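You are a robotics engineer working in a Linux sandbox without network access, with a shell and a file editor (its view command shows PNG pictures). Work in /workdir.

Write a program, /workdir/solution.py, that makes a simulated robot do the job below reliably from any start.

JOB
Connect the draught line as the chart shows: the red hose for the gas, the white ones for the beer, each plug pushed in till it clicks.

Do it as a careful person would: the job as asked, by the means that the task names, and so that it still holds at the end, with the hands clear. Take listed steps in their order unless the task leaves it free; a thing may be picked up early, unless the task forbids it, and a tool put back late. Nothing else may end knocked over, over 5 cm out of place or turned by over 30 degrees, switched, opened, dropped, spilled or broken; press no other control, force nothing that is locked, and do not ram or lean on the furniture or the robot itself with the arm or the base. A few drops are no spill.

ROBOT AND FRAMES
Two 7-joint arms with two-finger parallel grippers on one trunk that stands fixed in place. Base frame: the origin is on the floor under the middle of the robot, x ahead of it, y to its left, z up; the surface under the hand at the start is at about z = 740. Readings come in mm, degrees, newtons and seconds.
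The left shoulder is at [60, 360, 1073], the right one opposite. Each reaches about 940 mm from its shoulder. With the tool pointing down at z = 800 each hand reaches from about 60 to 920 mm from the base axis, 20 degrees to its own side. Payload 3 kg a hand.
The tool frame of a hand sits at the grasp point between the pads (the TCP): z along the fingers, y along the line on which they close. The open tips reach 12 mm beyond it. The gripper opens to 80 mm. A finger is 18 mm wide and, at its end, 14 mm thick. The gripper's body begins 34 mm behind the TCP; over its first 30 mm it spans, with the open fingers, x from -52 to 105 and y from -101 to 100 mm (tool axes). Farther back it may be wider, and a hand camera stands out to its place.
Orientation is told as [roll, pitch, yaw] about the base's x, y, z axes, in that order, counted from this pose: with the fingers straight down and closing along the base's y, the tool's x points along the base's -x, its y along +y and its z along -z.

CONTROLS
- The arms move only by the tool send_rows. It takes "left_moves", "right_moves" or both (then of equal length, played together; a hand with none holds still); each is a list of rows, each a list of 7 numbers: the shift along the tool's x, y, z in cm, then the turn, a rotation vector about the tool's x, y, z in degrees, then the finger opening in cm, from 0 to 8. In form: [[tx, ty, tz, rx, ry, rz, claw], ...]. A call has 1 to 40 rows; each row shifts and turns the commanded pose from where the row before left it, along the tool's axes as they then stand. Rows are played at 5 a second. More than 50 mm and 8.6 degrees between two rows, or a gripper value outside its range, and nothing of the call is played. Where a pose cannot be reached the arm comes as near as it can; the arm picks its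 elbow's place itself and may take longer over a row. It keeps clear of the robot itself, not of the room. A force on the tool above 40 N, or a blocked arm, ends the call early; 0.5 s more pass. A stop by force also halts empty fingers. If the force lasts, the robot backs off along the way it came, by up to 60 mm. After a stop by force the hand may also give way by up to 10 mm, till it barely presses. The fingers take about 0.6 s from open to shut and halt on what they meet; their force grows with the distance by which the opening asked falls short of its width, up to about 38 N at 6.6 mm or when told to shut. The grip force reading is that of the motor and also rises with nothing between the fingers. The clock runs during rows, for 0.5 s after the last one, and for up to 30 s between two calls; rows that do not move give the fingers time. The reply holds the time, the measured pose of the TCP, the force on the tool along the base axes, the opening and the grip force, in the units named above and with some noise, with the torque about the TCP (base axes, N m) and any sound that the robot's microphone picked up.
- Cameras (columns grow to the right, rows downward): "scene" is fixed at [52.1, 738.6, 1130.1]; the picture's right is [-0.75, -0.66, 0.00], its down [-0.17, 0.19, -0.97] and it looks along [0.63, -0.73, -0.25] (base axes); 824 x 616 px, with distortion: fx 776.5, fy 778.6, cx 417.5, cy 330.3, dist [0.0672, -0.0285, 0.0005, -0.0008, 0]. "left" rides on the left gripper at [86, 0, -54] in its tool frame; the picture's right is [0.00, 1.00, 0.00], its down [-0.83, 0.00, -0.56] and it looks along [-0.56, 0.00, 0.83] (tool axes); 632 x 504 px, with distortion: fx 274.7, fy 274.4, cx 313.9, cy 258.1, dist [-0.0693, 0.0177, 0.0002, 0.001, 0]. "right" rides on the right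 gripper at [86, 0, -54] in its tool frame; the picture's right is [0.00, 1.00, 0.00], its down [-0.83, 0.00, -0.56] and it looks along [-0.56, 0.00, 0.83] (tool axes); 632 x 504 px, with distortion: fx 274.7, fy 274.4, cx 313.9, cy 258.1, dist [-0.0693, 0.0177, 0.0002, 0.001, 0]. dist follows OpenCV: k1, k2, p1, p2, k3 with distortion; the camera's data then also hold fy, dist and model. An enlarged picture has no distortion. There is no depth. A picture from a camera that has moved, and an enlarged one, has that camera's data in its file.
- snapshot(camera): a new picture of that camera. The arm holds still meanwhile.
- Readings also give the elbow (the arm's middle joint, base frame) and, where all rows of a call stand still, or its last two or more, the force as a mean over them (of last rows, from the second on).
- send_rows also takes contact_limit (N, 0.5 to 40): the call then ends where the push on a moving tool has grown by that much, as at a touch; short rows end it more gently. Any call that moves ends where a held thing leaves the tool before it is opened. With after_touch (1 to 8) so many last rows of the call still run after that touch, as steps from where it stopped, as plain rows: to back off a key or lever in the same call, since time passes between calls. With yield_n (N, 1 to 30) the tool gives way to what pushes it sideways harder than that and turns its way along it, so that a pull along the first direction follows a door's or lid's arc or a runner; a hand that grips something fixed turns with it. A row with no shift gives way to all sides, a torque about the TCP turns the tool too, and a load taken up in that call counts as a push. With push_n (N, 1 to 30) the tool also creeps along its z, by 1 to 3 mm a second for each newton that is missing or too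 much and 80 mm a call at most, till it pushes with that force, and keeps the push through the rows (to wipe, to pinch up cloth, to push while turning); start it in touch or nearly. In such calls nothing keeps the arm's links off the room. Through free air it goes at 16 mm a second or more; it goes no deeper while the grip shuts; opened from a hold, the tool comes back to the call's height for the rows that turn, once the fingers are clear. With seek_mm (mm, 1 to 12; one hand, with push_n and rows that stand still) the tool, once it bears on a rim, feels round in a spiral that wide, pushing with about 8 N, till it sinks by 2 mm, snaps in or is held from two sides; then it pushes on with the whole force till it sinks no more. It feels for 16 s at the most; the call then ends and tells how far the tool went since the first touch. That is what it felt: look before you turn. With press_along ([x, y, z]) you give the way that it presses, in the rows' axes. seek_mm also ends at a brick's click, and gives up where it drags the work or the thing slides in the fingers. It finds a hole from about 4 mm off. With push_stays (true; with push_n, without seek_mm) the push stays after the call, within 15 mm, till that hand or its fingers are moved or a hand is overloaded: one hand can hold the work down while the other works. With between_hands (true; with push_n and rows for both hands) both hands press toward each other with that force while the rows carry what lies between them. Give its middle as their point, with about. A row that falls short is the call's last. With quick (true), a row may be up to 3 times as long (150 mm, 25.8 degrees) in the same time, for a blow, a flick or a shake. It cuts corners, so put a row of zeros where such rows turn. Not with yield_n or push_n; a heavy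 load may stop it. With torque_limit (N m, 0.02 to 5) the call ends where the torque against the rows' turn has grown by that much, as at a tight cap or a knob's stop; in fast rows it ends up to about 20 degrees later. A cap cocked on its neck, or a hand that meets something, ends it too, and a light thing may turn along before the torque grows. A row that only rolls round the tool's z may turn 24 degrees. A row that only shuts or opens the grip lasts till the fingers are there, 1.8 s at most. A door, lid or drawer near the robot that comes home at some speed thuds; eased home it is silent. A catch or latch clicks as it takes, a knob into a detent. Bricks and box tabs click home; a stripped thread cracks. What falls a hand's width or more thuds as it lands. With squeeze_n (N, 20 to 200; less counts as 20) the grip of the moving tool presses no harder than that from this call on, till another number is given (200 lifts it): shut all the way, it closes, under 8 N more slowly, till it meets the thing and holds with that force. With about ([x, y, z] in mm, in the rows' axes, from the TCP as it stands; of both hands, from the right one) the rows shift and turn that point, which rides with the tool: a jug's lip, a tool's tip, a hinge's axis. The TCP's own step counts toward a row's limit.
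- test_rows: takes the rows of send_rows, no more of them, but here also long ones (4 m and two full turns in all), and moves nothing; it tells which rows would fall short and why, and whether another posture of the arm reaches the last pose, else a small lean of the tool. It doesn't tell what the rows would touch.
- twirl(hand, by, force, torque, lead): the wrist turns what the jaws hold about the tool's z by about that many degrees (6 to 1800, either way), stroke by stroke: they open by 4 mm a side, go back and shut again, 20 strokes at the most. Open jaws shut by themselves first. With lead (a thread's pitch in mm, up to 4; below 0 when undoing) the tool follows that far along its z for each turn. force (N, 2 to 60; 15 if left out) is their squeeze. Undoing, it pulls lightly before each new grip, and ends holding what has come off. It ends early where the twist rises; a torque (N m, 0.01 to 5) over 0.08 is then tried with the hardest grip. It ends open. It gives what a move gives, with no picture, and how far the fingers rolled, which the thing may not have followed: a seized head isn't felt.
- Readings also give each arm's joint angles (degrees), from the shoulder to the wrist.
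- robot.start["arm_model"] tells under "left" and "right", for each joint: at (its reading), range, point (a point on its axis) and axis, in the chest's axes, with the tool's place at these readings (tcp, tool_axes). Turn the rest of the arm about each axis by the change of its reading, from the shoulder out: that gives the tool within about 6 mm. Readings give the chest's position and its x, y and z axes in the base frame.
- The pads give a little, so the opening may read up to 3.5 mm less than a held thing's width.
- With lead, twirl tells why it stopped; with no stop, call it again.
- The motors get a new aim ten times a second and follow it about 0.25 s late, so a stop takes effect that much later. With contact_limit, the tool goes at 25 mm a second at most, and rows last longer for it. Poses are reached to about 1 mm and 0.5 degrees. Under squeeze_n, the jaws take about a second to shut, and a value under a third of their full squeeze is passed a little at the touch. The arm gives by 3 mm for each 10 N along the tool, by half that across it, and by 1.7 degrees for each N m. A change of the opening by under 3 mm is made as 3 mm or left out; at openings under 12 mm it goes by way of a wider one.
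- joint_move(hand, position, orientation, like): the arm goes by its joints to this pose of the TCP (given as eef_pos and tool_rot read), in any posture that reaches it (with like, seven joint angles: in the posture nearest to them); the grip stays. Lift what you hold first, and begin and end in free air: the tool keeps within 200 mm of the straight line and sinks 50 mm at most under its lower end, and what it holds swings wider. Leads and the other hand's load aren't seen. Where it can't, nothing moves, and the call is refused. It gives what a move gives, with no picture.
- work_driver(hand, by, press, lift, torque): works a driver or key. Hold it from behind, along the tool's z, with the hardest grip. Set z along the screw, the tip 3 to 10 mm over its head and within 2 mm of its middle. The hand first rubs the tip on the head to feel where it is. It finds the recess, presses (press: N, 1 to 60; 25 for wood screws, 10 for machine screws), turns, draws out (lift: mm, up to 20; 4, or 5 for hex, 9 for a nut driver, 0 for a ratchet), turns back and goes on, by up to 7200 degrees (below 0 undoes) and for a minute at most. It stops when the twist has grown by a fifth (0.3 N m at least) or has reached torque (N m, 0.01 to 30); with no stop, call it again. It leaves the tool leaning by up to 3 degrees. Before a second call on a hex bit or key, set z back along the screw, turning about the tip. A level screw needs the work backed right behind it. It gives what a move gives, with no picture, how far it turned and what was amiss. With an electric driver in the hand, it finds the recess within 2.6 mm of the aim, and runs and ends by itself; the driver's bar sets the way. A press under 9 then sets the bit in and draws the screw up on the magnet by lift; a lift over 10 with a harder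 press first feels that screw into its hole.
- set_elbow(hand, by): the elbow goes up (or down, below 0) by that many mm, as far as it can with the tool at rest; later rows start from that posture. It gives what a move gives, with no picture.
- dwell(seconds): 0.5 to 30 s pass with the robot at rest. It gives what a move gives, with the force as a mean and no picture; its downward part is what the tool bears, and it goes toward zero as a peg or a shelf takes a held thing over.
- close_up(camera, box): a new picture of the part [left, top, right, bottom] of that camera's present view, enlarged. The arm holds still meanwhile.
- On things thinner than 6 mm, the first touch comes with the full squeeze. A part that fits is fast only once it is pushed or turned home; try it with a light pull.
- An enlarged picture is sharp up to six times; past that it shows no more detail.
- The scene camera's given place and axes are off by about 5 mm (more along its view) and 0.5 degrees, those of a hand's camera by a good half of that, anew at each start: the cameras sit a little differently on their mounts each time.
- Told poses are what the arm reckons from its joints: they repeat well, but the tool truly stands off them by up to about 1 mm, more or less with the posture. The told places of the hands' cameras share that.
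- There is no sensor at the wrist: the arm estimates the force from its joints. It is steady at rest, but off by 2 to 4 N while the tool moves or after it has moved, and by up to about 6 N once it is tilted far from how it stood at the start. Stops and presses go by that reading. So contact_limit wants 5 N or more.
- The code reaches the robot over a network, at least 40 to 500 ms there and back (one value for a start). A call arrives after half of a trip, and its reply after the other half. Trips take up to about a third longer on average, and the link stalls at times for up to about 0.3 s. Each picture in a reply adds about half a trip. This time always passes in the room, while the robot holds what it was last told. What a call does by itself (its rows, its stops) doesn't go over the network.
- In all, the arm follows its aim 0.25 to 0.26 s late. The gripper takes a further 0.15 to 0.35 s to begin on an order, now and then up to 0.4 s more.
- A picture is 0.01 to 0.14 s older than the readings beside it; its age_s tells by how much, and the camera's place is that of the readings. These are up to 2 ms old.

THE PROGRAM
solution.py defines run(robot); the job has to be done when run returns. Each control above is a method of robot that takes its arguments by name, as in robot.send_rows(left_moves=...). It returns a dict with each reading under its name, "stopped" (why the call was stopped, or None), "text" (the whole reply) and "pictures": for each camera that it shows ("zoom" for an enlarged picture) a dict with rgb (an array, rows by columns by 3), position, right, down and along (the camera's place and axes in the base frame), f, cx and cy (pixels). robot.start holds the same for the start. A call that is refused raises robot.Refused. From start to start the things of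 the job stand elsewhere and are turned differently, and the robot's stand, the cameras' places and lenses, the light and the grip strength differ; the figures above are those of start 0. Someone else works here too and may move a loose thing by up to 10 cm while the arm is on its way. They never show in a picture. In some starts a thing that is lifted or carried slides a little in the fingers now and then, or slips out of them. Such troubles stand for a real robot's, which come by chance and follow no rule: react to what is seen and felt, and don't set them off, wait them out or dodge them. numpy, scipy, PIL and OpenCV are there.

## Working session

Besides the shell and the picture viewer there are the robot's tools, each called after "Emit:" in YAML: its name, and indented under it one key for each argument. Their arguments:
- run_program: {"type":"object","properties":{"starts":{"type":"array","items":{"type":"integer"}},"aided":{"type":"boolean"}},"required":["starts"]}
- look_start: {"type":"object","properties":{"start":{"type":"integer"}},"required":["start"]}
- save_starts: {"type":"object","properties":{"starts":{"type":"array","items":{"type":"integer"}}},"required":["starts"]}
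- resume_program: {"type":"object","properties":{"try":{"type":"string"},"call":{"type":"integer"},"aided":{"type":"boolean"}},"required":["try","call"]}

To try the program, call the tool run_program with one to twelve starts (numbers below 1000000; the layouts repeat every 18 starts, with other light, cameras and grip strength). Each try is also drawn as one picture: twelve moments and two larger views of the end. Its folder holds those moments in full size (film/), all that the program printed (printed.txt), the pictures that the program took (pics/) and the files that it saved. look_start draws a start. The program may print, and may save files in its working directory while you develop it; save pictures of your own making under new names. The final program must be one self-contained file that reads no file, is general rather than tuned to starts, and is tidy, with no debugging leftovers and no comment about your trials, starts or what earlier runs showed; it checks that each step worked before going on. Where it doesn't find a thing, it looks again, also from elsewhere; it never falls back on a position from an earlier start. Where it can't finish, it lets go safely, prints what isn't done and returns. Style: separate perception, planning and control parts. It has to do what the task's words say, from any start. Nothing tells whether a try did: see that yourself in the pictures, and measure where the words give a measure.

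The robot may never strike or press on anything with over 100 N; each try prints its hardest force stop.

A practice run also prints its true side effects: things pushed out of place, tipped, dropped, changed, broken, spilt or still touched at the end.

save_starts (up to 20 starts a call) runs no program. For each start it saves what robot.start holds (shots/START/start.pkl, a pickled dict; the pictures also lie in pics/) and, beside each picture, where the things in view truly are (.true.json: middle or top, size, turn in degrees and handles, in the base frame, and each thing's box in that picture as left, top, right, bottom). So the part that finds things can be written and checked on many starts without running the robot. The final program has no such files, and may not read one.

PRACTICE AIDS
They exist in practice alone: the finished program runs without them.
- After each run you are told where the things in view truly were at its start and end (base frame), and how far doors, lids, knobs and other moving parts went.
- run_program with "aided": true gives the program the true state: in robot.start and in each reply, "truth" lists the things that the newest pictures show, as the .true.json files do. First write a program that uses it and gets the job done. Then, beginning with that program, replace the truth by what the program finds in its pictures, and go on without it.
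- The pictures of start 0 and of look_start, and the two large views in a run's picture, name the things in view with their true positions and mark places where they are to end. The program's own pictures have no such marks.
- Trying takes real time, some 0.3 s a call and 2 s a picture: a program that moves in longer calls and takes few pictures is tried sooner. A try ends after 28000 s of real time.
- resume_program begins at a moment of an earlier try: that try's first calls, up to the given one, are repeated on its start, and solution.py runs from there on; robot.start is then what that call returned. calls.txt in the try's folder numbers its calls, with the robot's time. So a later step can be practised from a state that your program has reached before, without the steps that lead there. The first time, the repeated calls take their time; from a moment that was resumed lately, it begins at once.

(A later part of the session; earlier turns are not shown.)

View /workdir/view/scene_0.png

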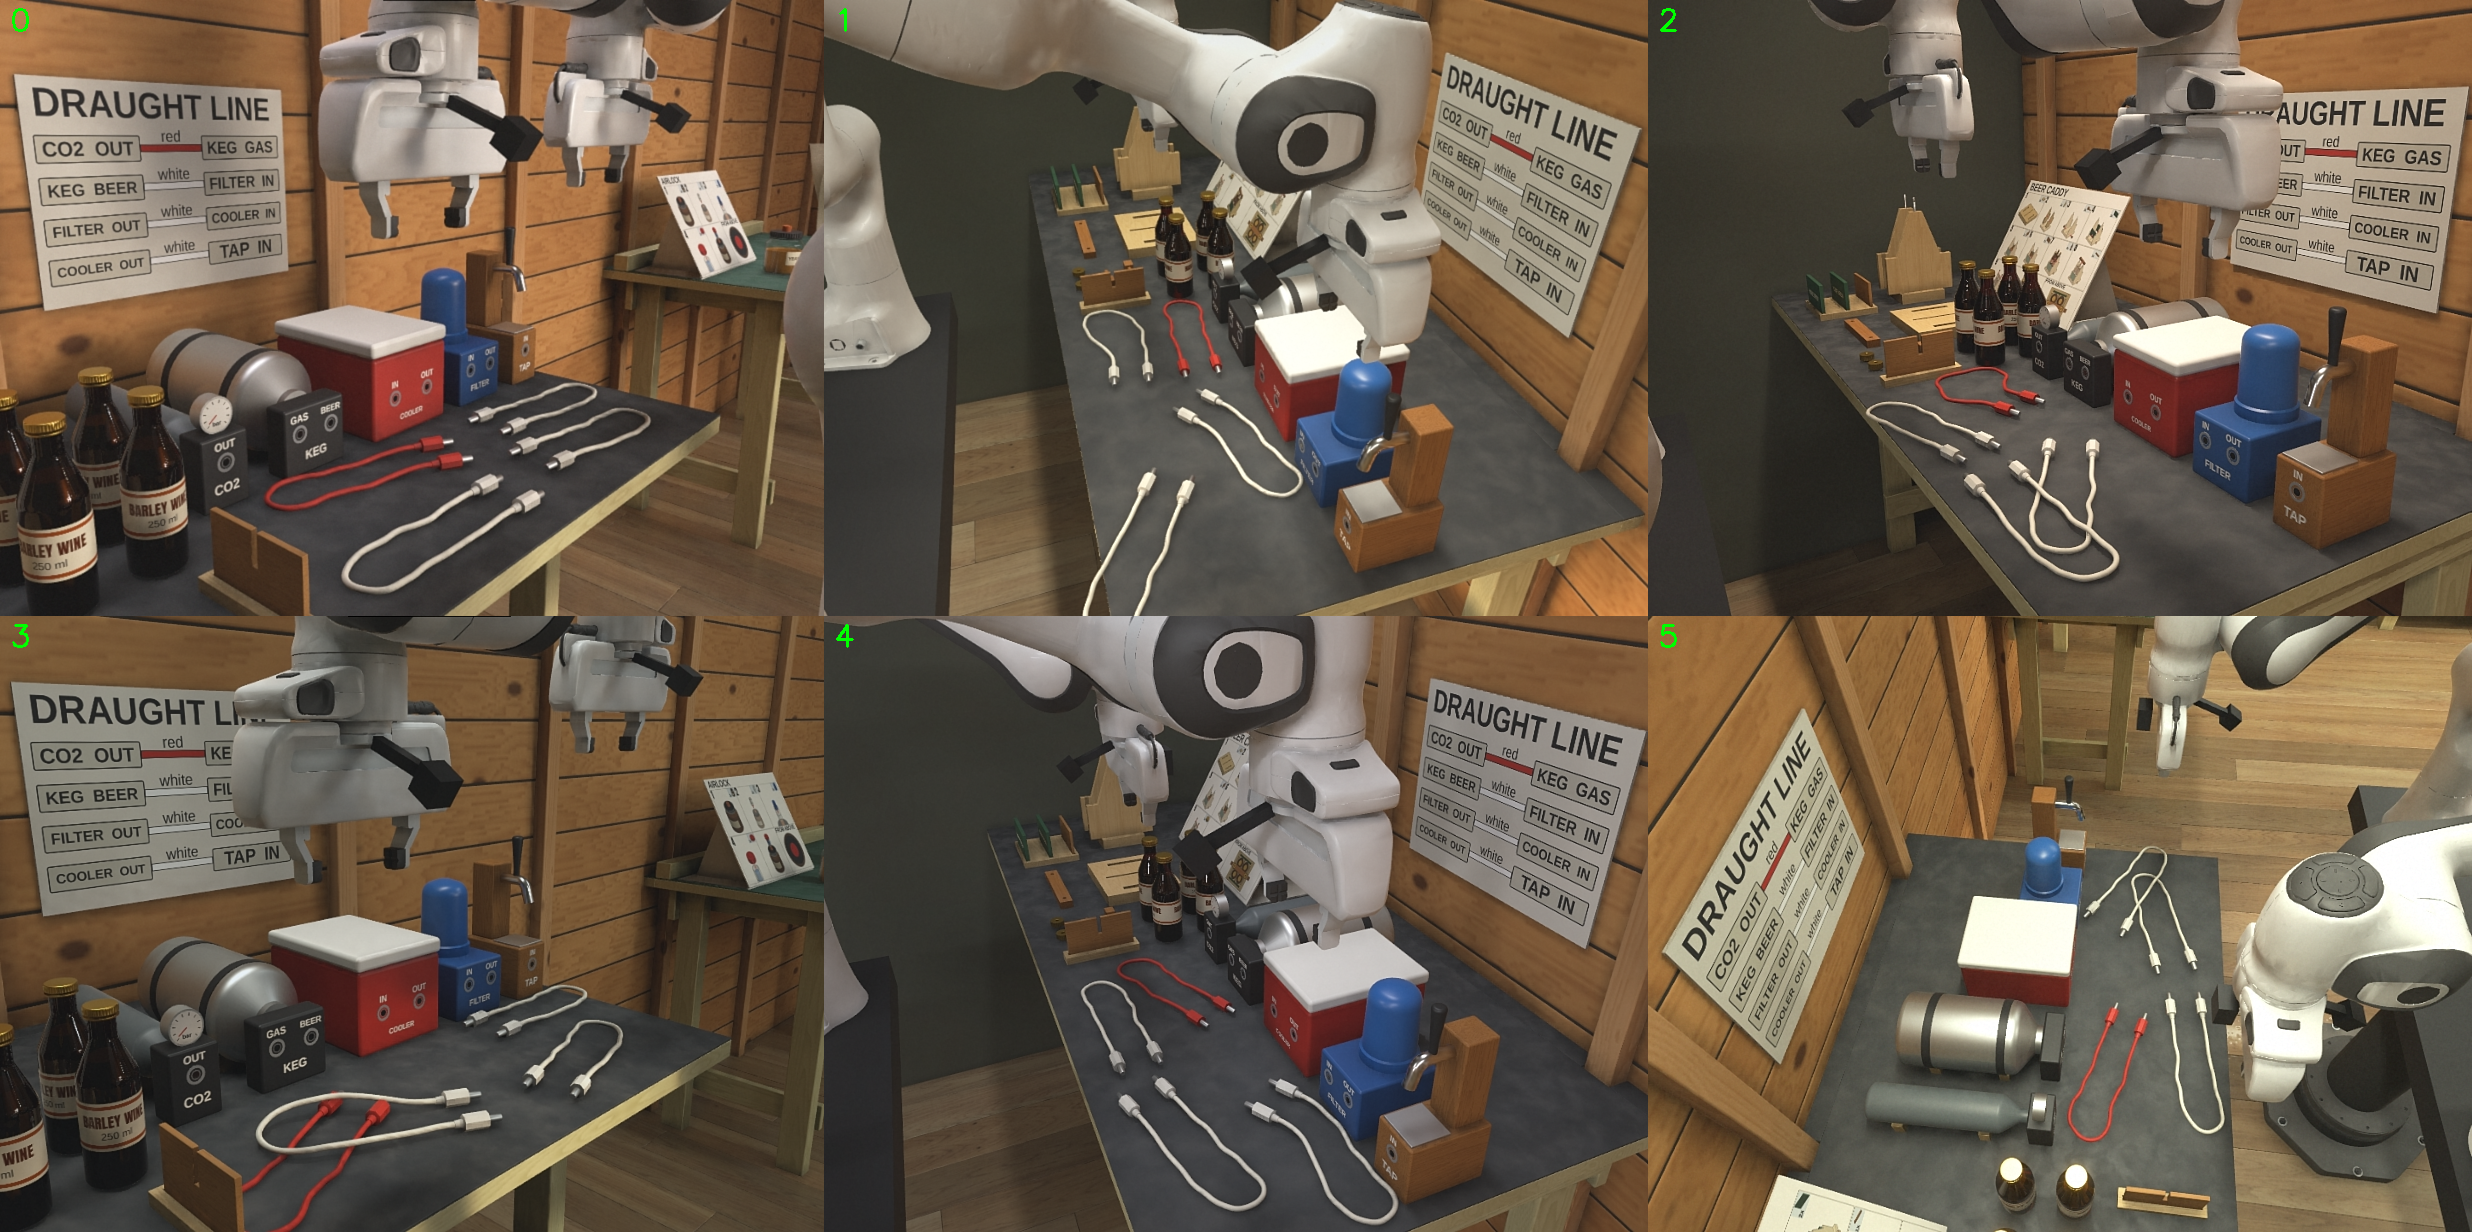

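View /workdir/view/scene_1.png

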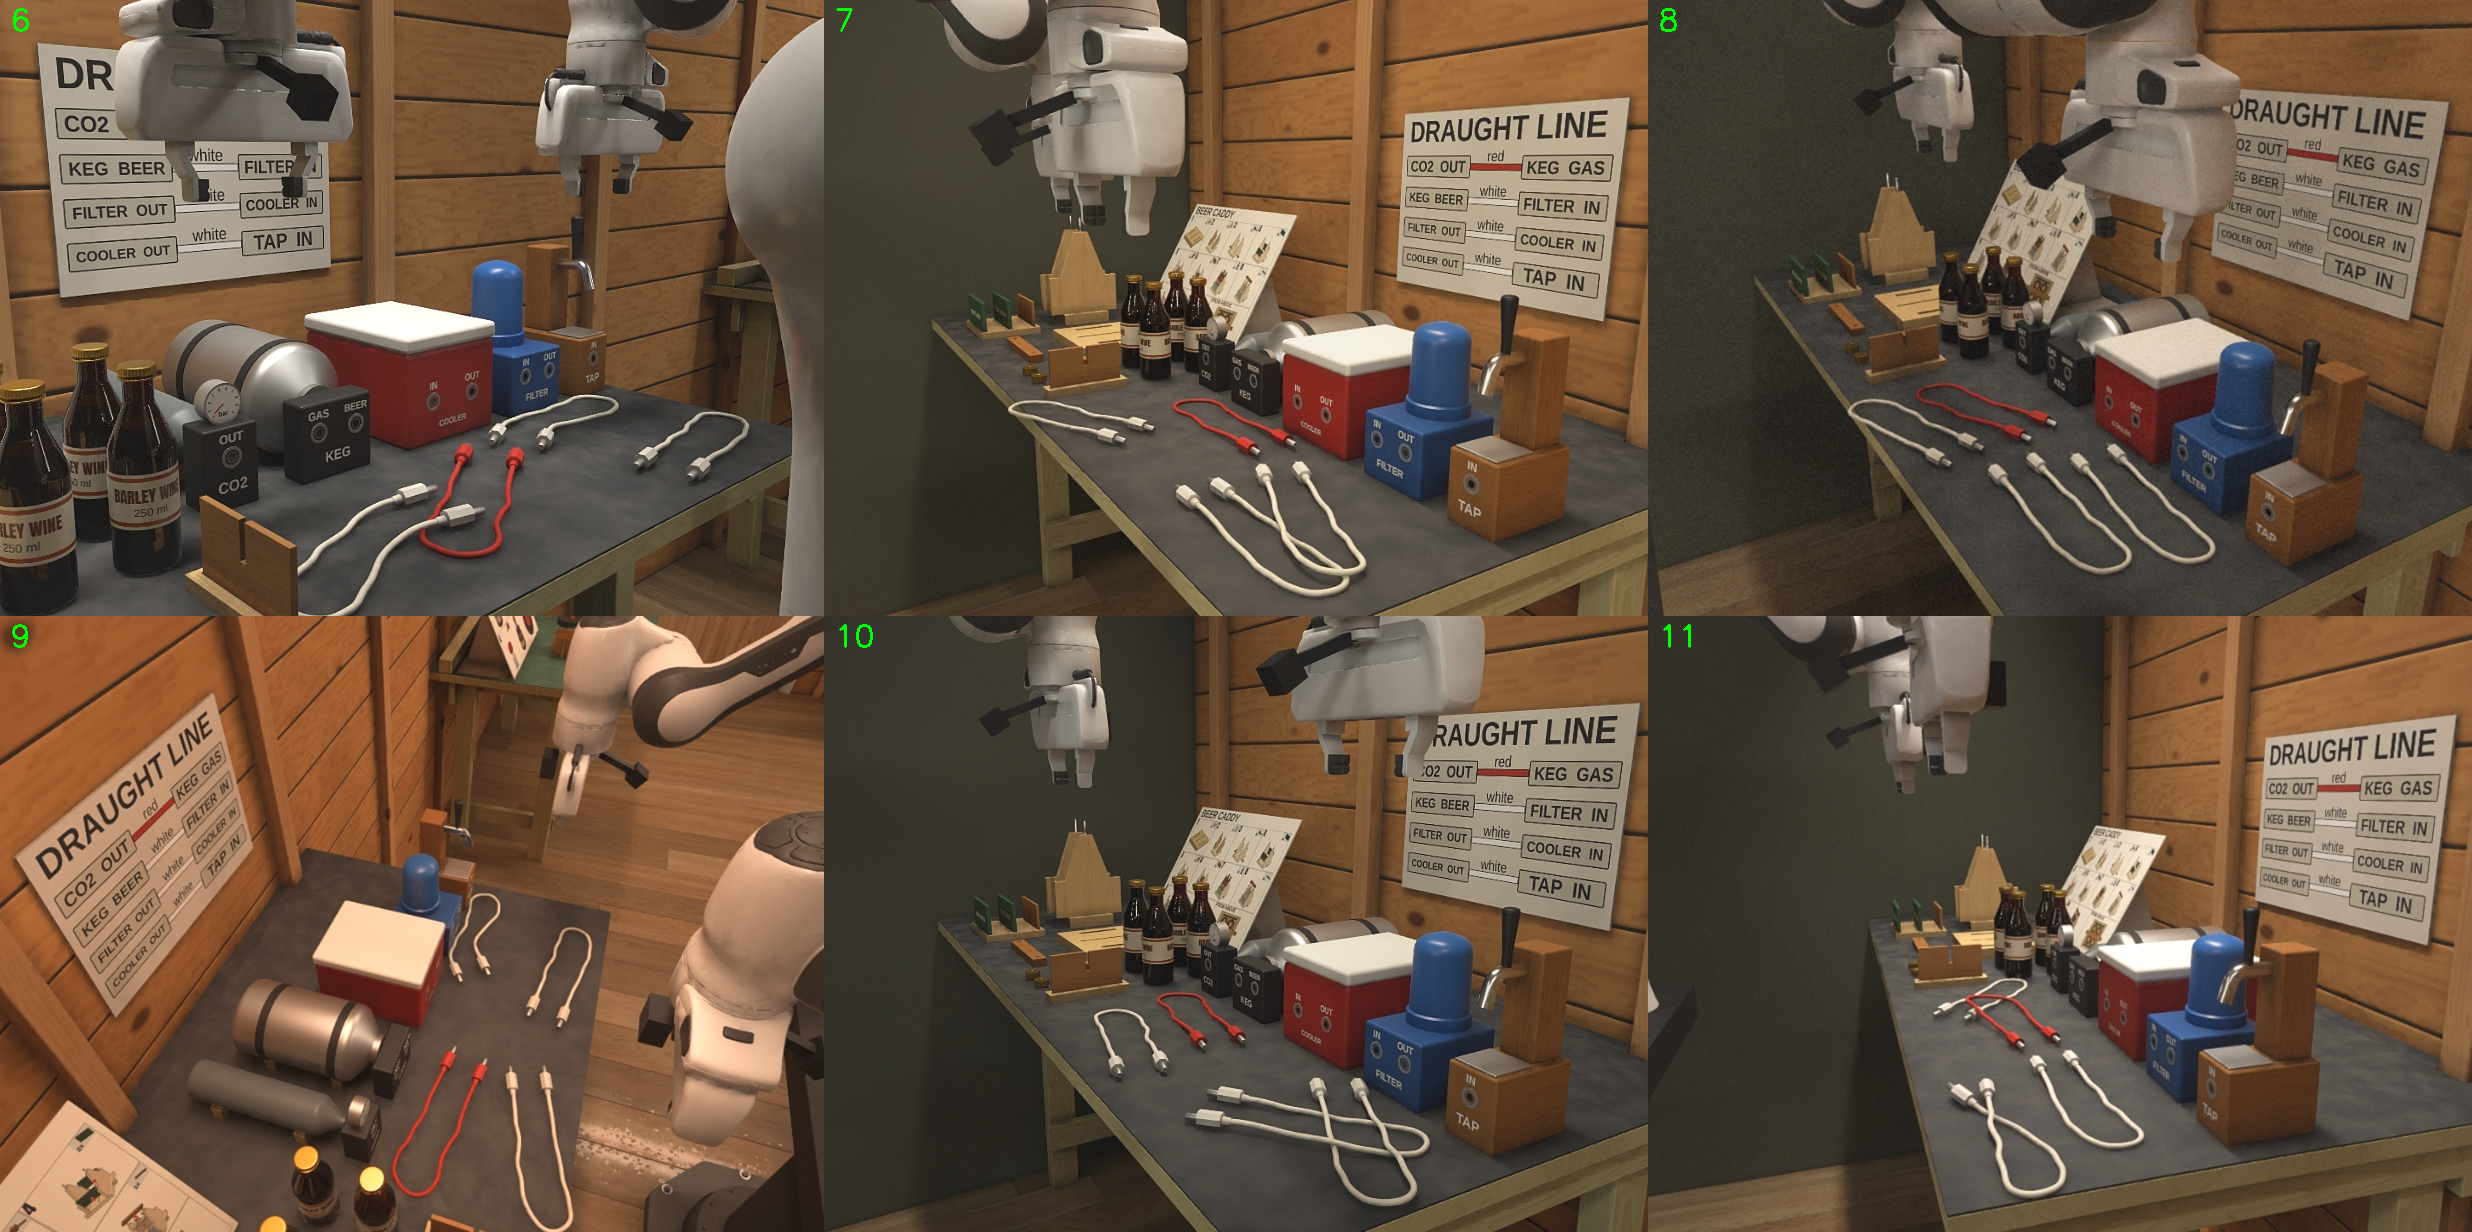

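View /workdir/view/scene_2.png

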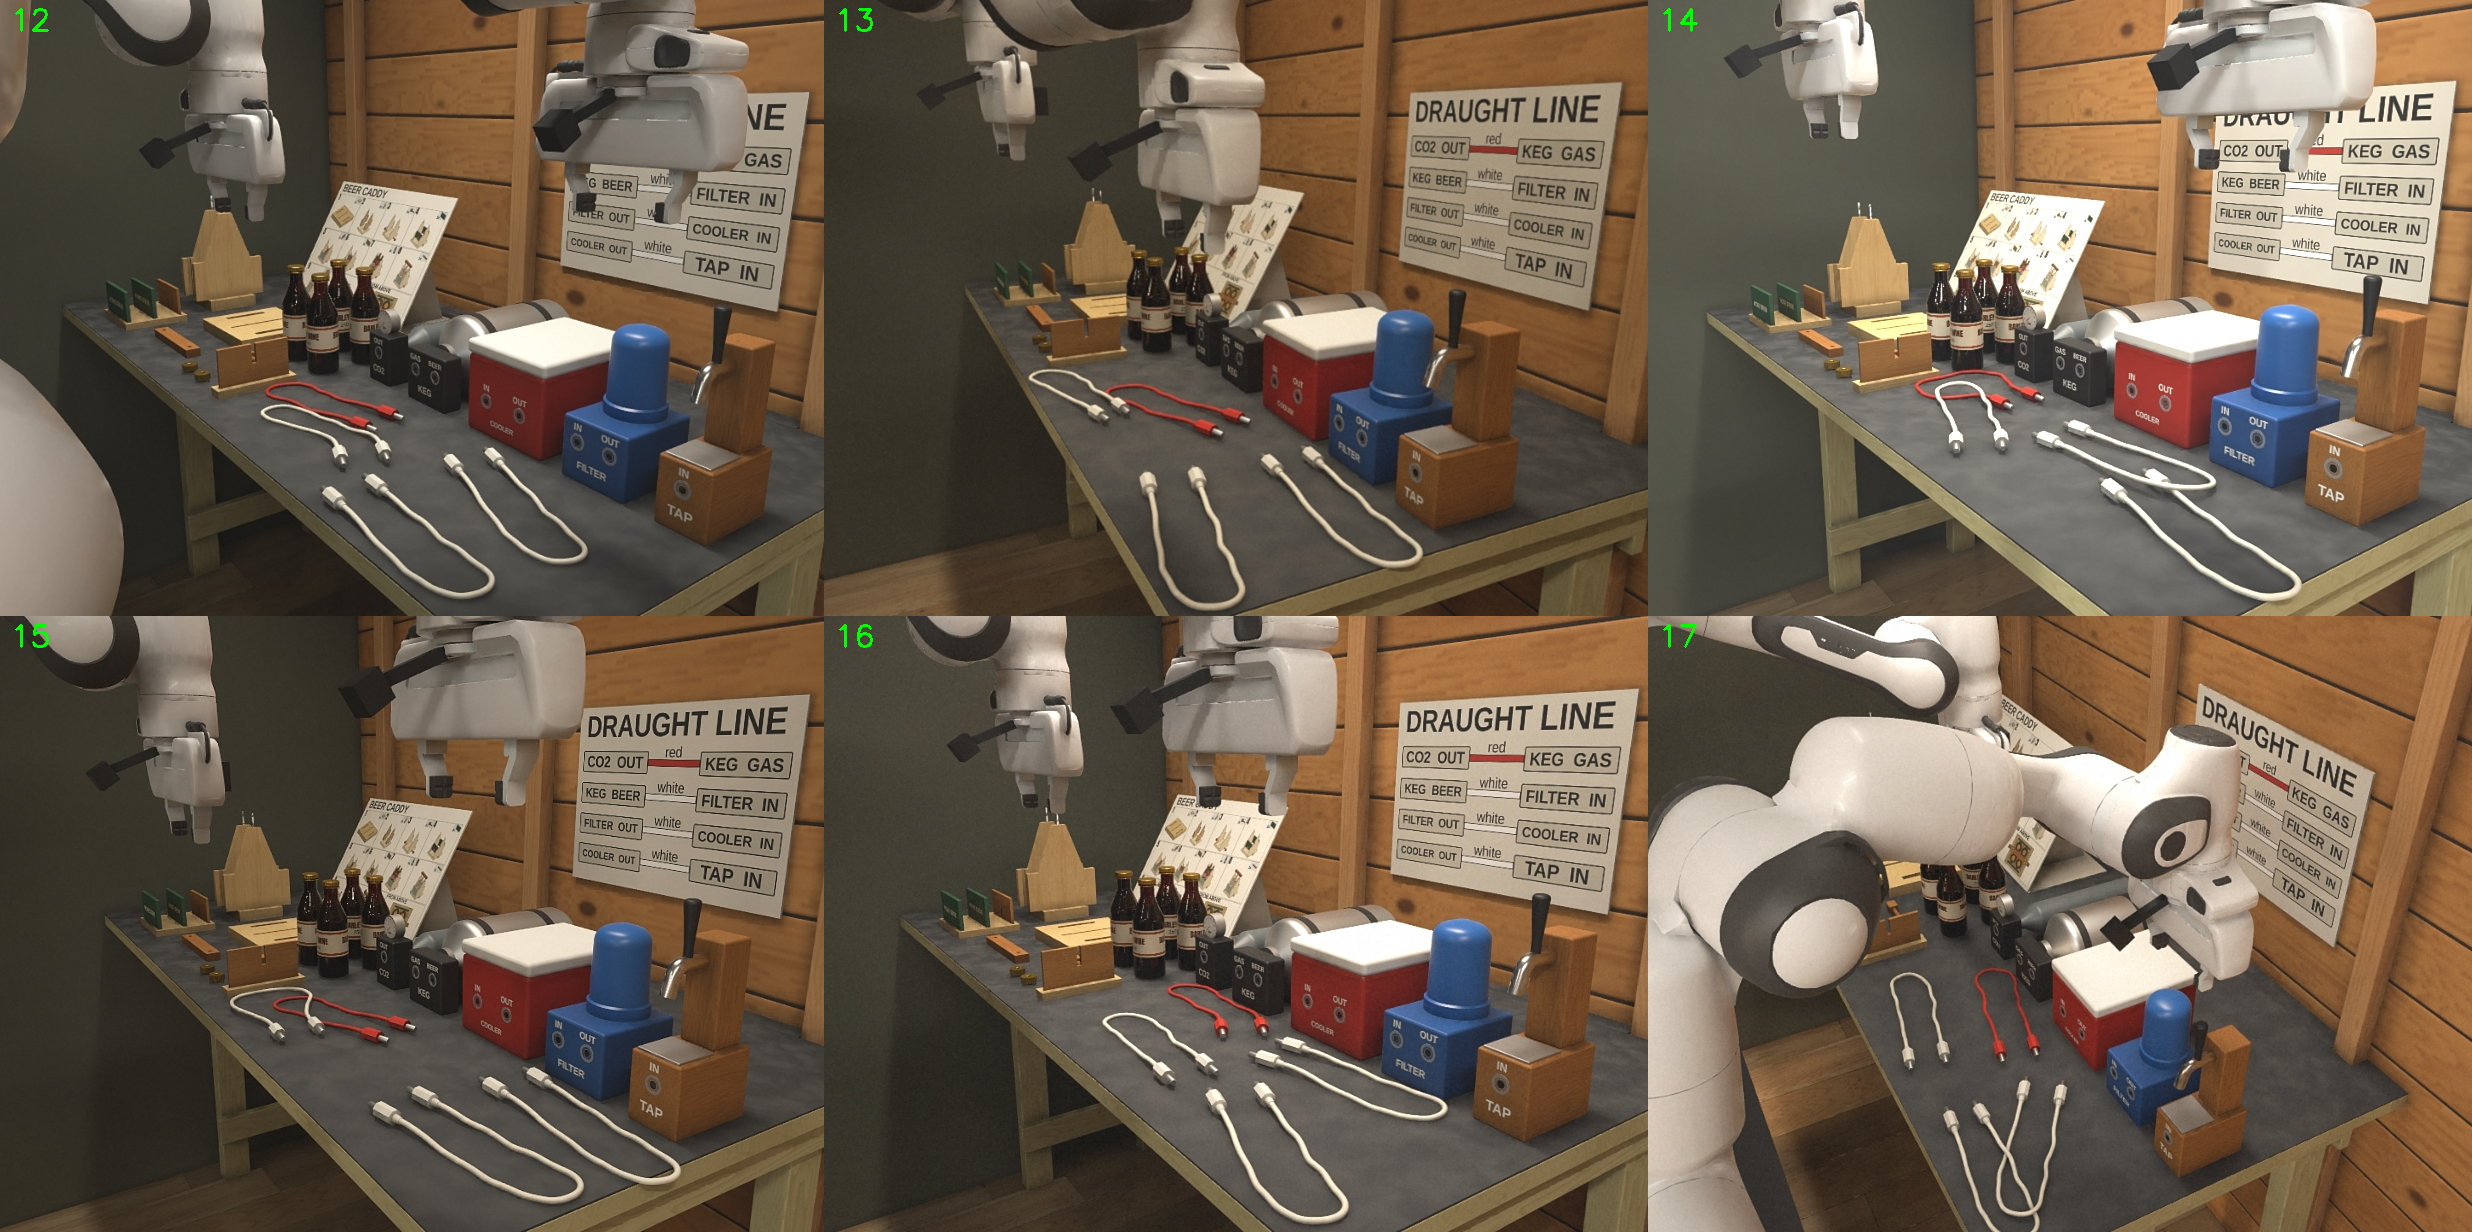

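```bash
cd /workdir; python3 -c "
import json,pickle
for s in range(18):
    seen={}
    for c in ['scene','left','right']:
        for t in json.load(open(f'shots/{s}/pics/000_{c}.true.json'))['things']:
            seen[(t['name'],tuple(t['centre']))]=t
    d=pickle.load(open(f'shots/{s}/start.pkl','rb'))
    print('==',s,d['left_eef_pos'],d['left_tool_rot'],d['right_eef_pos'],d['right_tool_rot'],d['chest position'], [ (c,d['pictures'][c]['rgb'].shape[:2],d['pictures'][c]['f']) for c in ['left','right']])
    print('  ',[ (int(t['centre'][0]),int(t['centre'][1]),int(t['centre'][2]),int(t['yaw'])) for t in seen.values() if t['name']=='hose plug'])
    print('  ',[ (t['name'][:7],int(t['centre'][0]),int(t['centre'][1]),t.get('yaw')) for t in seen.values() if t['name'] in('notched divider','stubby bottle')])
    if s==1: print(set(k[0] for k in seen))
"
```

```text
== 0 [474.0, 237.9, 1057.9] [0.0, 0.0, 0.0] [518.3, -143.2, 1076.7] [0.0, -0.1, 0.1] [-0.0, 0.2, 1073.0] [('left', (504, 632), 274.7), ('right', (504, 632), 274.7)]
   [(573, 66, 748, -22), (622, 40, 748, -19), (448, 93, 748, 1), (504, 90, 748, 1), (579, -75, 748, 0), (635, -79, 748, 0), (476, -20, 748, -2), (532, -26, 748, -2)]
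   [('notched', 515, 395, 0.0), ('stubby ', 647, 407, -15.0)]
== 1 [535.1, 202.8, 1119.9] [0.0, 0.0, 0.0] [619.9, -301.2, 1078.2] [0.0, 0.0, 0.0] [-0.3, -0.1, 1073.0] [('left', (504, 632), 274.7), ('right', (504, 632), 274.7)]
   [(540, 99, 748, -2), (596, 94, 748, -1), (424, 115, 748, -8), (480, 107, 748, -6), (514, -18, 748, 40), (560, 14, 748, 43), (429, -137, 748, -30), (476, -167, 748, -29)]
   [('stubby ', 597, 357, -15.0), ('notched', 465, 345, 0.0), ('stubby ', 683, 357, -65.0), ('stubby ', 597, 443, -40.0)]
{'red hose', 'notched divider', 'white hose', 'hose plug', 'stubby bottle'}
== 2 [487.8, 246.8, 1105.2] [0.0, 0.0, 0.0] [575.7, -160.1, 1060.6] [0.0, 0.0, -0.1] [0.0, 0.0, 1072.9] [('left', (504, 632), 274.7), ('right', (504, 632), 274.7)]
   [(570, 230, 748, 23), (622, 250, 748, 20), (447, 132, 748, 18), (501, 145, 748, 18), (562, 84, 748, -28), (610, 51, 748, -28), (439, 44, 748, 1), (500, 47, 749, -23)]
   [('notched', 515, 445, 0.0), ('stubby ', 647, 457, -15.0), ('stubby ', 733, 457, -65.0), ('stubby ', 647, 543, -40.0)]
== 3 [528.9, 306.7, 1037.1] [0.0, 0.0, 0.0] [583.9, -143.5, 1123.7] [0.0, 0.0, 0.0] [-0.2, -0.0, 1073.0] [('left', (504, 632), 274.7), ('right', (504, 632), 274.7)]
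   [(609, 213, 748, 30), (659, 236, 748, 32), (521, 153, 748, -17), (572, 128, 748, -30), (662, -70, 748, 7), (717, -67, 748, 7), (493, 10, 748, 22), (547, 27, 748, 22)]
   [('notched', 565, 445, 0.0), ('stubby ', 697, 457, -15.0)]
== 4 [566.8, 204.2, 1055.8] [0.0, 0.0, 0.0] [565.8, -306.4, 1123.7] [0.1, -0.1, -0.1] [-0.1, 0.1, 1073.1] [('left', (504, 632), 274.7), ('right', (504, 632), 274.7)]
   [(598, 72, 748, 23), (651, 91, 748, 23), (457, 18, 748, 4), (513, 18, 748, 4), (603, -156, 748, 36), (652, -128, 748, 38), (447, -72, 748, 18), (501, -59, 748, 18)]
   [('stubby ', 647, 357, -15.0), ('notched', 515, 345, 0.0), ('stubby ', 733, 357, -65.0), ('stubby ', 647, 443, -40.0)]
== 5 [554.7, 355.1, 1062.2] [0.0, 0.0, 0.0] [663.2, -148.9, 1075.2] [0.0, 0.0, 0.0] [0.1, -0.0, 1073.1] [('left', (504, 632), 274.7), ('right', (504, 632), 274.7)]
   [(655, 202, 748, -13), (708, 186, 748, -13), (547, 149, 748, 11), (603, 156, 748, 12), (693, -15, 749, -169), (765, -53, 748, 137), (564, 47, 748, 22), (633, 64, 748, 18)]
   [('notched', 615, 495, 0.0), ('stubby ', 747, 507, -15.0)]
== 6 [583.1, 359.1, 1045.8] [0.0, -0.1, 0.1] [567.0, -111.9, 1032.5] [0.0, 0.0, 0.0] [-0.0, 0.0, 1073.1] [('left', (504, 632), 274.7), ('right', (504, 632), 274.7)]
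   [(532, 68, 748, 38), (578, 100, 748, 39), (469, 219, 748, -92), (534, 215, 748, -6), (550, -4, 748, 35), (599, 24, 748, 37), (383, -45, 748, 16), (438, -34, 748, 16)]
   [('stubby ', 597, 457, -15.0), ('stubby ', 683, 457, -65.0), ('stubby ', 597, 543, -40.0), ('notched', 465, 445, 0.0)]
== 7 [491.5, 287.6, 1056.3] [0.0, 0.0, 0.0] [406.8, -55.5, 1069.9] [0.0, 0.0, 0.0] [-0.1, -0.1, 1073.0] [('left', (504, 632), 274.7), ('right', (504, 632), 274.7)]
   [(653, 124, 748, 4), (709, 125, 748, 4), (513, 252, 748, 27), (565, 273, 748, 27), (624, 42, 749, -157), (667, 25, 748, 158), (518, 37, 748, 7), (561, 35, 748, 12)]
   [('notched', 565, 495, 0.0), ('stubby ', 697, 507, -15.0)]
== 8 [604.3, 244.0, 1123.7] [0.0, 0.1, 0.0] [577.9, -278.7, 1111.2] [0.0, 0.1, 0.0] [-0.1, -0.0, 1073.0] [('left', (504, 632), 274.7), ('right', (504, 632), 274.7)]
   [(621, 43, 748, 24), (673, 62, 748, 24), (500, 39, 748, 20), (554, 54, 748, 20), (655, -69, 748, -1), (711, -74, 748, -1), (550, -37, 748, 4), (606, -38, 748, 3)]
   [('stubby ', 697, 357, -15.0), ('notched', 565, 345, 0.0), ('stubby ', 783, 357, -65.0), ('stubby ', 697, 443, -40.0)]
== 9 [456.5, 281.2, 1105.3] [0.0, 0.0, 0.0] [631.5, -224.6, 1050.2] [0.0, 0.0, 0.1] [-0.0, 0.1, 1073.1] [('left', (504, 632), 274.7), ('right', (504, 632), 274.7)]
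   [(669, 131, 748, -4), (725, 124, 748, -4), (563, 113, 748, 22), (616, 131, 748, 22), (718, -98, 748, 41), (763, -66, 748, 39), (556, -24, 748, -4), (611, -32, 748, -4)]
   [('notched', 615, 395, 0.0), ('stubby ', 747, 407, -15.0)]
== 10 [554.0, 283.8, 1098.4] [0.0, 0.0, 0.0] [663.4, -194.7, 1122.7] [0.0, 0.0, 0.1] [-0.0, -0.0, 1073.1] [('left', (504, 632), 274.7), ('right', (504, 632), 274.7)]
   [(672, 154, 748, -6), (728, 145, 748, -6), (542, 125, 748, -10), (596, 112, 748, -9), (724, -52, 749, -40), (766, -77, 749, -53), (576, -55, 749, -49), (623, -16, 748, 49)]
   [('notched', 615, 445, 0.0), ('stubby ', 747, 457, -15.0)]
== 11 [534.8, 199.5, 1105.2] [0.0, 0.0, 0.0] [525.7, -289.4, 1125.3] [0.0, 0.0, 0.0] [0.0, 0.0, 1073.0] [('left', (504, 632), 274.7), ('right', (504, 632), 274.7)]
   [(654, -8, 748, 14), (709, 0, 748, 21), (575, 169, 748, -36), (617, 133, 748, -28), (660, -99, 748, 3), (707, -94, 748, 6), (549, -166, 751, -62), (581, -153, 748, 168)]
   [('notched', 615, 345, 0.0), ('stubby ', 751, 366, -17.0)]
== 12 [475.4, 262.6, 1055.1] [0.0, 0.0, 0.0] [655.9, -183.9, 1090.8] [0.0, 0.0, 0.0] [0.0, 0.0, 1072.9] [('left', (504, 632), 274.7), ('right', (504, 632), 274.7)]
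   [(614, 202, 748, 18), (668, 214, 748, 17), (538, 136, 748, -19), (590, 115, 748, 0), (640, 35, 748, -13), (693, 19, 748, -13), (476, 50, 748, 2), (532, 48, 748, 1)]
   [('notched', 565, 445, 0.0), ('stubby ', 697, 457, -15.0)]
== 13 [492.8, 212.8, 1103.4] [-0.1, 0.0, 0.1] [574.2, -236.6, 1046.0] [0.0, 0.0, 0.2] [-0.0, -0.2, 1073.1] [('left', (504, 632), 274.7), ('right', (504, 632), 274.7)]
   [(678, -33, 748, 25), (730, -10, 748, 27), (561, 81, 748, 20), (597, 95, 748, -12), (704, -161, 748, 1), (760, -164, 748, 1), (556, -142, 748, -8), (610, -154, 748, -9)]
   [('notched', 615, 345, 0.0), ('stubby ', 747, 357, -15.0)]
== 14 [476.7, 324.9, 1124.0] [0.0, -0.2, 0.1] [667.4, -140.9, 1098.3] [0.0, 0.0, 0.0] [-0.0, -0.1, 1073.1] [('left', (504, 632), 274.7), ('right', (504, 632), 274.7)]
   [(688, 302, 748, 15), (743, 306, 748, 5), (563, 206, 748, -24), (613, 181, 748, -7), (660, 148, 748, 27), (715, 156, 748, 127), (636, -10, 748, -5), (691, -19, 748, 12)]
   [('notched', 615, 495, 0.0)]
== 15 [461.8, 253.2, 1031.9] [0.0, 0.0, 0.0] [558.3, -213.6, 1103.4] [0.0, 0.0, 0.0] [0.0, 0.0, 1073.1] [('left', (504, 632), 274.7), ('right', (504, 632), 274.7)]
   [(660, 148, 748, 20), (713, 164, 748, 21), (553, 231, 748, 171), (609, 225, 748, -14), (702, -66, 748, 8), (763, -72, 748, 3), (564, -52, 748, 14), (620, -42, 748, 14)]
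   [('notched', 615, 445, 0.0), ('stubby ', 747, 457, -15.0)]
== 16 [527.5, 268.5, 1052.6] [0.0, 0.0, 0.0] [535.3, -170.3, 1084.4] [0.0, 0.0, 0.0] [0.1, -0.0, 1072.9] [('left', (504, 632), 274.7), ('right', (504, 632), 274.7)]
   [(701, 113, 748, -24), (750, 87, 748, -17), (565, 28, 748, -3), (621, 22, 748, -2), (690, -6, 748, 23), (743, 10, 748, 24), (577, -64, 748, -13), (631, -81, 748, -14)]
   [('notched', 615, 395, 0.0), ('stubby ', 747, 407, -15.0)]
== 17 [603.7, 257.3, 1110.4] [0.0, 0.1, 0.0] [646.6, -250.9, 1085.8] [0.0, 0.0, 0.0] [-0.2, 0.1, 1073.1] [('left', (504, 632), 274.7), ('right', (504, 632), 274.7)]
   [(527, 43, 748, -11), (582, 29, 748, -10), (392, 96, 748, -9), (446, 84, 748, -9), (524, -53, 748, -35), (569, -88, 748, -28), (401, -58, 748, 0), (446, -66, 749, -89)]
   [('stubby ', 597, 407, -15.0), ('stubby ', 683, 407, -65.0), ('stubby ', 597, 493, -40.0)]
```

View /workdir/view/right_0.png

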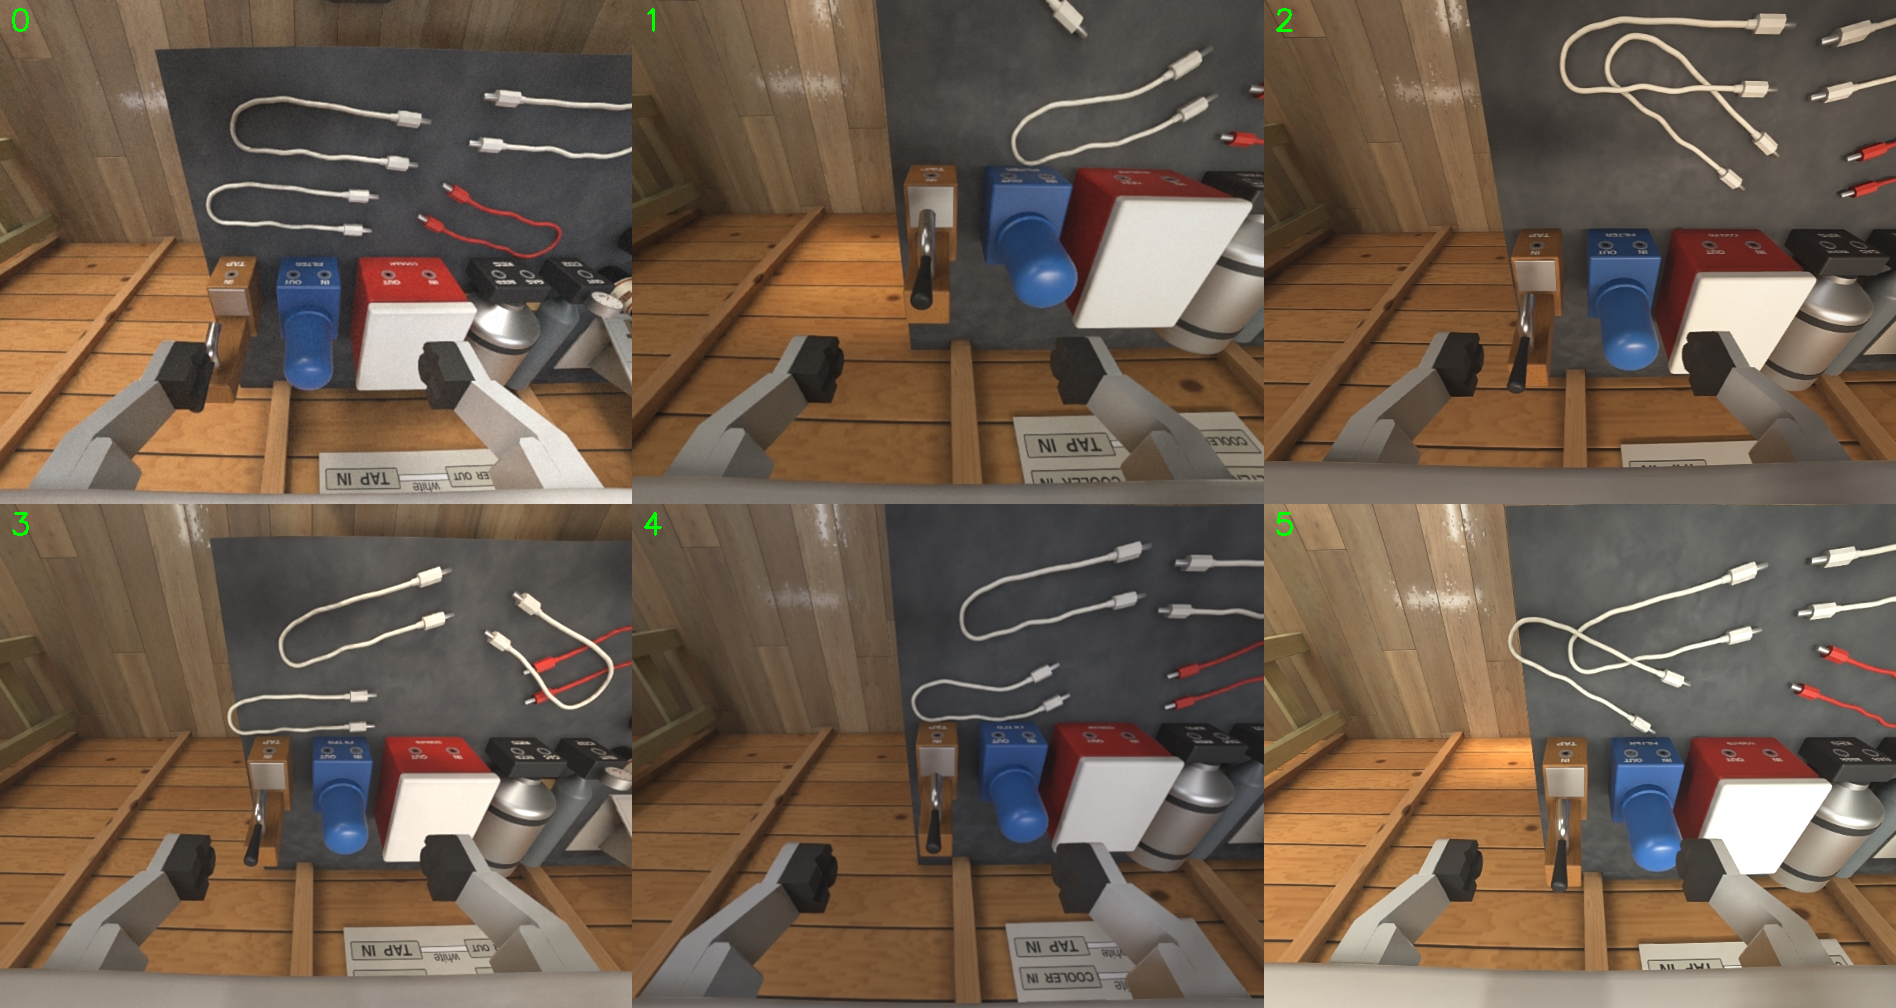

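```bash
cd /workdir; mkdir -p dev; cat > dev/base.py <<'EOF'
import numpy as np, cv2, pickle
from scipy.spatial.transform import Rotation as Rot
R0=np.diag([-1.,1,-1])
def rot_of(rpy): return Rot.from_euler('xyz',rpy,degrees=True).as_matrix()@R0
def rpy_of(R): return Rot.from_matrix(R@R0.T).as_euler('xyz',degrees=True)
class Arm:
    def __init__(s,robot,side,shared):
        s.robot=robot;s.side=side;s.sh=shared;s.claw=8.0
    @property
    def p(s): return np.array(s.sh['last'][s.side+'_eef_pos'],float)
    @property
    def R(s): return rot_of(s.sh['last'][s.side+'_tool_rot'])
    def rows(s,p,R,p0=None,R0_=None,step=40,turn=8,claw=None):
        p0=s.p if p0 is None else p0; Ra=s.R if R0_ is None else R0_
        rv=Rot.from_matrix(Ra.T@R).as_rotvec()
        n=int(max(1,np.ceil(np.linalg.norm(p-p0)/step),np.ceil(np.degrees(np.linalg.norm(rv))/turn)))
        out=[];Rc=Ra
        for i in range(n):
            out.append([*(Rc.T@(p-p0)/n/10),*np.degrees(rv/n),s.claw if claw is None else claw])
            Rc=Rc@Rot.from_rotvec(rv/n).as_matrix()
        return [[float(v) for v in r] for r in out]
    def send(s,rows,**k):
        r=s.robot.send_rows(**{s.side+'_moves':rows},**k)
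        s.sh['last']=r; s.claw=rows[-1][6]
        return r
    def go(s,p,rpy,claw=None,step=40,turn=8,**k):
        R=rot_of(rpy) if np.ndim(rpy)==1 else rpy
        rows=s.rows(np.array(p,float),R,claw=claw,step=step,turn=turn)
        for i in range(0,len(rows),40): r=s.send(rows[i:i+40],**k)
        print(s.side,'go',np.round(p,1),'->',s.p,r[s.side+'_tool_rot'],'F',r[s.side+'_force'],'w',r[s.side+'_grip_width'],r['stopped'],'t',r['t'])
        return r
def keep(name,r):
    pickle.dump(r,open(name+'.pkl','wb'))
EOF
cat > dev/e1.py <<'EOF'
def run(robot):
    sh={'last':robot.start}
    L=Arm(robot,'left',sh);Rr=Arm(robot,'right',sh)
    r=robot.close_up(camera='scene',box=[300,0,560,250]);keep('z0',r);print(r['text'])
    r=robot.close_up(camera='scene',box=[370,340,550,470]);keep('z1',r)
    r=Rr.go([560,-130,900],[0,0,0]);print(r['text'],r.keys(),r['pictures'].keys())
    r=robot.snapshot(camera='right');keep('a0',r);print(r['text'])
    r=Rr.go([600,-130,850],[0,-20,0])
    r=robot.snapshot(camera='right');keep('a1',r)
    r=robot.close_up(camera='right',box=[200,150,440,340]);keep('a1z',r)
    print({k:v for k,v in r['pictures']['zoom'].items() if k!='rgb'},r['pictures']['zoom']['rgb'].shape)
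    r=Rr.go([600,0,850],[0,-20,0])
    r=robot.snapshot(camera='right');keep('a2',r)
    r=Rr.go([600,-230,850],[0,-20,0])
    r=robot.snapshot(camera='right');keep('a3',r)
    r=Rr.go([476,-20,830],[0,0,90])
    r=robot.snapshot(camera='right');keep('a4',r)
    r=robot.close_up(camera='right',box=[240,150,390,300]);keep('a4z',r)
    r=Rr.go([500,-200,1000],[0,0,0])
    r=L.go([600,180,850],[0,-20,0])
    r=robot.snapshot(camera='left');keep('a5',r)
    r=L.go([600,80,850],[0,-20,0])
    r=robot.snapshot(camera='left');keep('a6',r)
    r=L.go([500,120,1000],[0,0,0])
    r=Rr.go([520,-200,1050],[0,0,0])
    r=Rr.go([520,-200,1050],rot_of([0,-50,90]))
    r=robot.snapshot(camera='right');keep('a7',r)
EOF
cat dev/base.py dev/e1.py > solution.py
```

```text
(no output)
```

Emit:
run_program:
  starts: [0]
  aided: true

```text
start 0: the program ran to its end; ended at 23 s after 23 calls; force stops 0; side effects: none; picture: runs/002_start0/film.png
truly, at the start (base frame, mm): red hose middle [642.0, 176.0, 744.0]; hose plug middle [573.0, 66.0, 748.0], turned -22.0 degrees; hose plug middle [622.0, 40.0, 748.0], turned -19.0 degrees; white hose middle [482.0, 223.0, 744.0]; hose plug middle [448.0, 93.0, 748.0], turned 1.0 degrees; hose plug middle [504.0, 90.0, 748.0], turned 1.0 degrees; white hose middle [599.0, -208.0, 744.0]; hose plug middle [579.0, -75.0, 748.0], turned 0.0 degrees; hose plug middle [635.0, -79.0, 748.0], turned 0.0 degrees; white hose middle [491.0, -154.0, 744.0]; hose plug middle [476.0, -20.0, 748.0], turned -2.0 degrees; hose plug middle [532.0, -26.0, 748.0], turned -2.0 degrees; notched divider middle [515.0, 395.0, 780.0], turned 0.0 degrees; stubby bottle middle [647.0, 407.0, 824.0], turned -15.0 degrees; thumb nut middle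 [462.0, 480.0, 747.0], turned -90.0 degrees; locking peg middle [517.0, 496.0, 749.0], turned -90.0 degrees
truly, at the end (base frame, mm): red hose middle [642.0, 176.0, 744.0]; hose plug middle [573.0, 66.0, 748.0], turned -22.0 degrees; hose plug middle [622.0, 40.0, 748.0], turned -19.0 degrees; white hose middle [482.0, 223.0, 744.0]; hose plug middle [448.0, 93.0, 748.0], turned 1.0 degrees; hose plug middle [504.0, 90.0, 748.0], turned 1.0 degrees; white hose middle [599.0, -208.0, 744.0]; hose plug middle [579.0, -75.0, 748.0], turned 0.0 degrees; hose plug middle [635.0, -79.0, 748.0], turned 0.0 degrees; white hose middle [491.0, -154.0, 744.0]; hose plug middle [476.0, -20.0, 748.0], turned -2.0 degrees; hose plug middle [532.0, -26.0, 748.0], turned -2.0 degrees; notched divider middle [515.0, 395.0, 780.0], turned 0.0 degrees; stubby bottle middle [647.0, 407.0, 824.0], turned -15.0 degrees; mini keg middle [840.0, 175.0, 805.0], turned 0.0 degrees; stubby bottle middle [733.0, 407.0, 824.0], turned -65.0 degrees
_pos: [473.6, 237.9, 1058.1]
left_tool_rot: [0.0, -0.1, 0.0]
left_force: [0.3, -0.7, 1.1]
left_ft_torque: [-0.04, 0.0, -0.02]
left_grip_width: 80.1
left_finger_force: 0.1
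left_joint angles: [7.9, -19.4, 8.2, 141.2, 3.2, 58.0, 13.9]
left_elbow: [31.0, 352.0, 1397.8]
right_eef_pos: [559.3, -130.7, 899.8]
right_tool_rot: [0.0, 0.1, 0.1]
right_force: [-2.2, 0.7, -0.4]
right_ft_torque: [-0.1, -0.25, -0.03]
right_grip_width: 80.1
right_finger_force: 0.0
right_joint angles: [19.1, 14.8, 5.5, 127.2, -2.3, 38.3, 26.1]
right_elbow: [208.1, -299.9, 1357.9]
right joints allow a turn about the tool's z of: [100.0, -270.0]
chest position: [-0.3, 0.2, 1073.0]
chest axes: [[1.0, 0.0, 0.0003], [0.0, 1.0, 0.0], [-0.0003, 0.0, 1.0]] dict_keys(['stopped', 'text', 't', 'left_eef_pos', 'left_tool_rot', 'left_force', 'left_ft_torque', 'left_grip_width', 'left_finger_force', 'left_joint angles', 'left_elbow', 'right_eef_pos', 'right_tool_rot', 'right_force', 'right_ft_torque', 'right_grip_width', 'right_finger_force', 'right_joint angles', 'right_elbow', "right joints allow a turn about the tool's z of", 'chest position', 'chest axes', 'truth', 'pictures']) dict_keys([])
taken
right go [ 600 -130  850] -> [ 600.6 -129.5  850.2] [-0.1, -20.3, -0.1] F [1.9, -1.0, 0.6] w 80.1 None t 3.3
{'position': array([ 500.8, -129.8,  871.9]), 'right': array([ 0.0028,  1.    , -0.0011]), 'down': array([ 5.789e-01, -8.000e-04,  8.154e-01]), 'along': array([ 0.8154, -0.0029, -0.5789]), 'f': 707.0, 'cx': 300.0, 'cy': 287.2, 'age_s': 0.027} (504, 632, 3)
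right go [600   0 850] -> [ 6.001e+02 -3.000e-01  8.496e+02] [0.0, -19.6, 0.0] F [0.1, -2.9, 0.6] w 80.1 None t 5.0
right go [ 600 -230  850] -> [ 599.  -229.6  850.5] [0.3, -19.9, 0.1] F [0.8, -0.3, -0.4] w 80.1 None t 7.0
right go [476 -20 830] -> [476.9 -20.3 828.5] [-0.6, 0.3, 89.9] F [-1.3, 0.9, -0.8] w 80.1 None t 10.2
right go [ 500 -200 1000] -> [ 501.4 -199.6  999.6] [0.2, 0.3, -0.1] F [1.2, 0.8, 1.5] w 80.1 None t 13.5
left go [600 180 850] -> [599.4 179.8 849.5] [0.0, -20.0, 0.0] F [0.9, 0.2, 0.8] w 80.1 None t 15.7
left go [600  80 850] -> [600.5  79.4 850.4] [0.2, -19.9, 0.1] F [0.2, -0.4, -0.4] w 80.1 None t 17.1
left go [ 500  120 1000] -> [ 499.4  120.7 1000.1] [-0.4, -0.2, -0.3] F [0.6, -0.5, 0.3] w 80.1 None t 18.9
right go [ 520 -200 1050] -> [ 520.3 -200.3 1050.5] [-0.2, -0.1, -0.4] F [0.0, -1.8, 0.9] w 80.1 None t 19.9
right go [ 520 -200 1050] -> [ 520.  -200.  1050.4] [-0.2, -50.3, 90.3] F [0.7, -1.0, 0.1] w 80.1 None t 23.1
```

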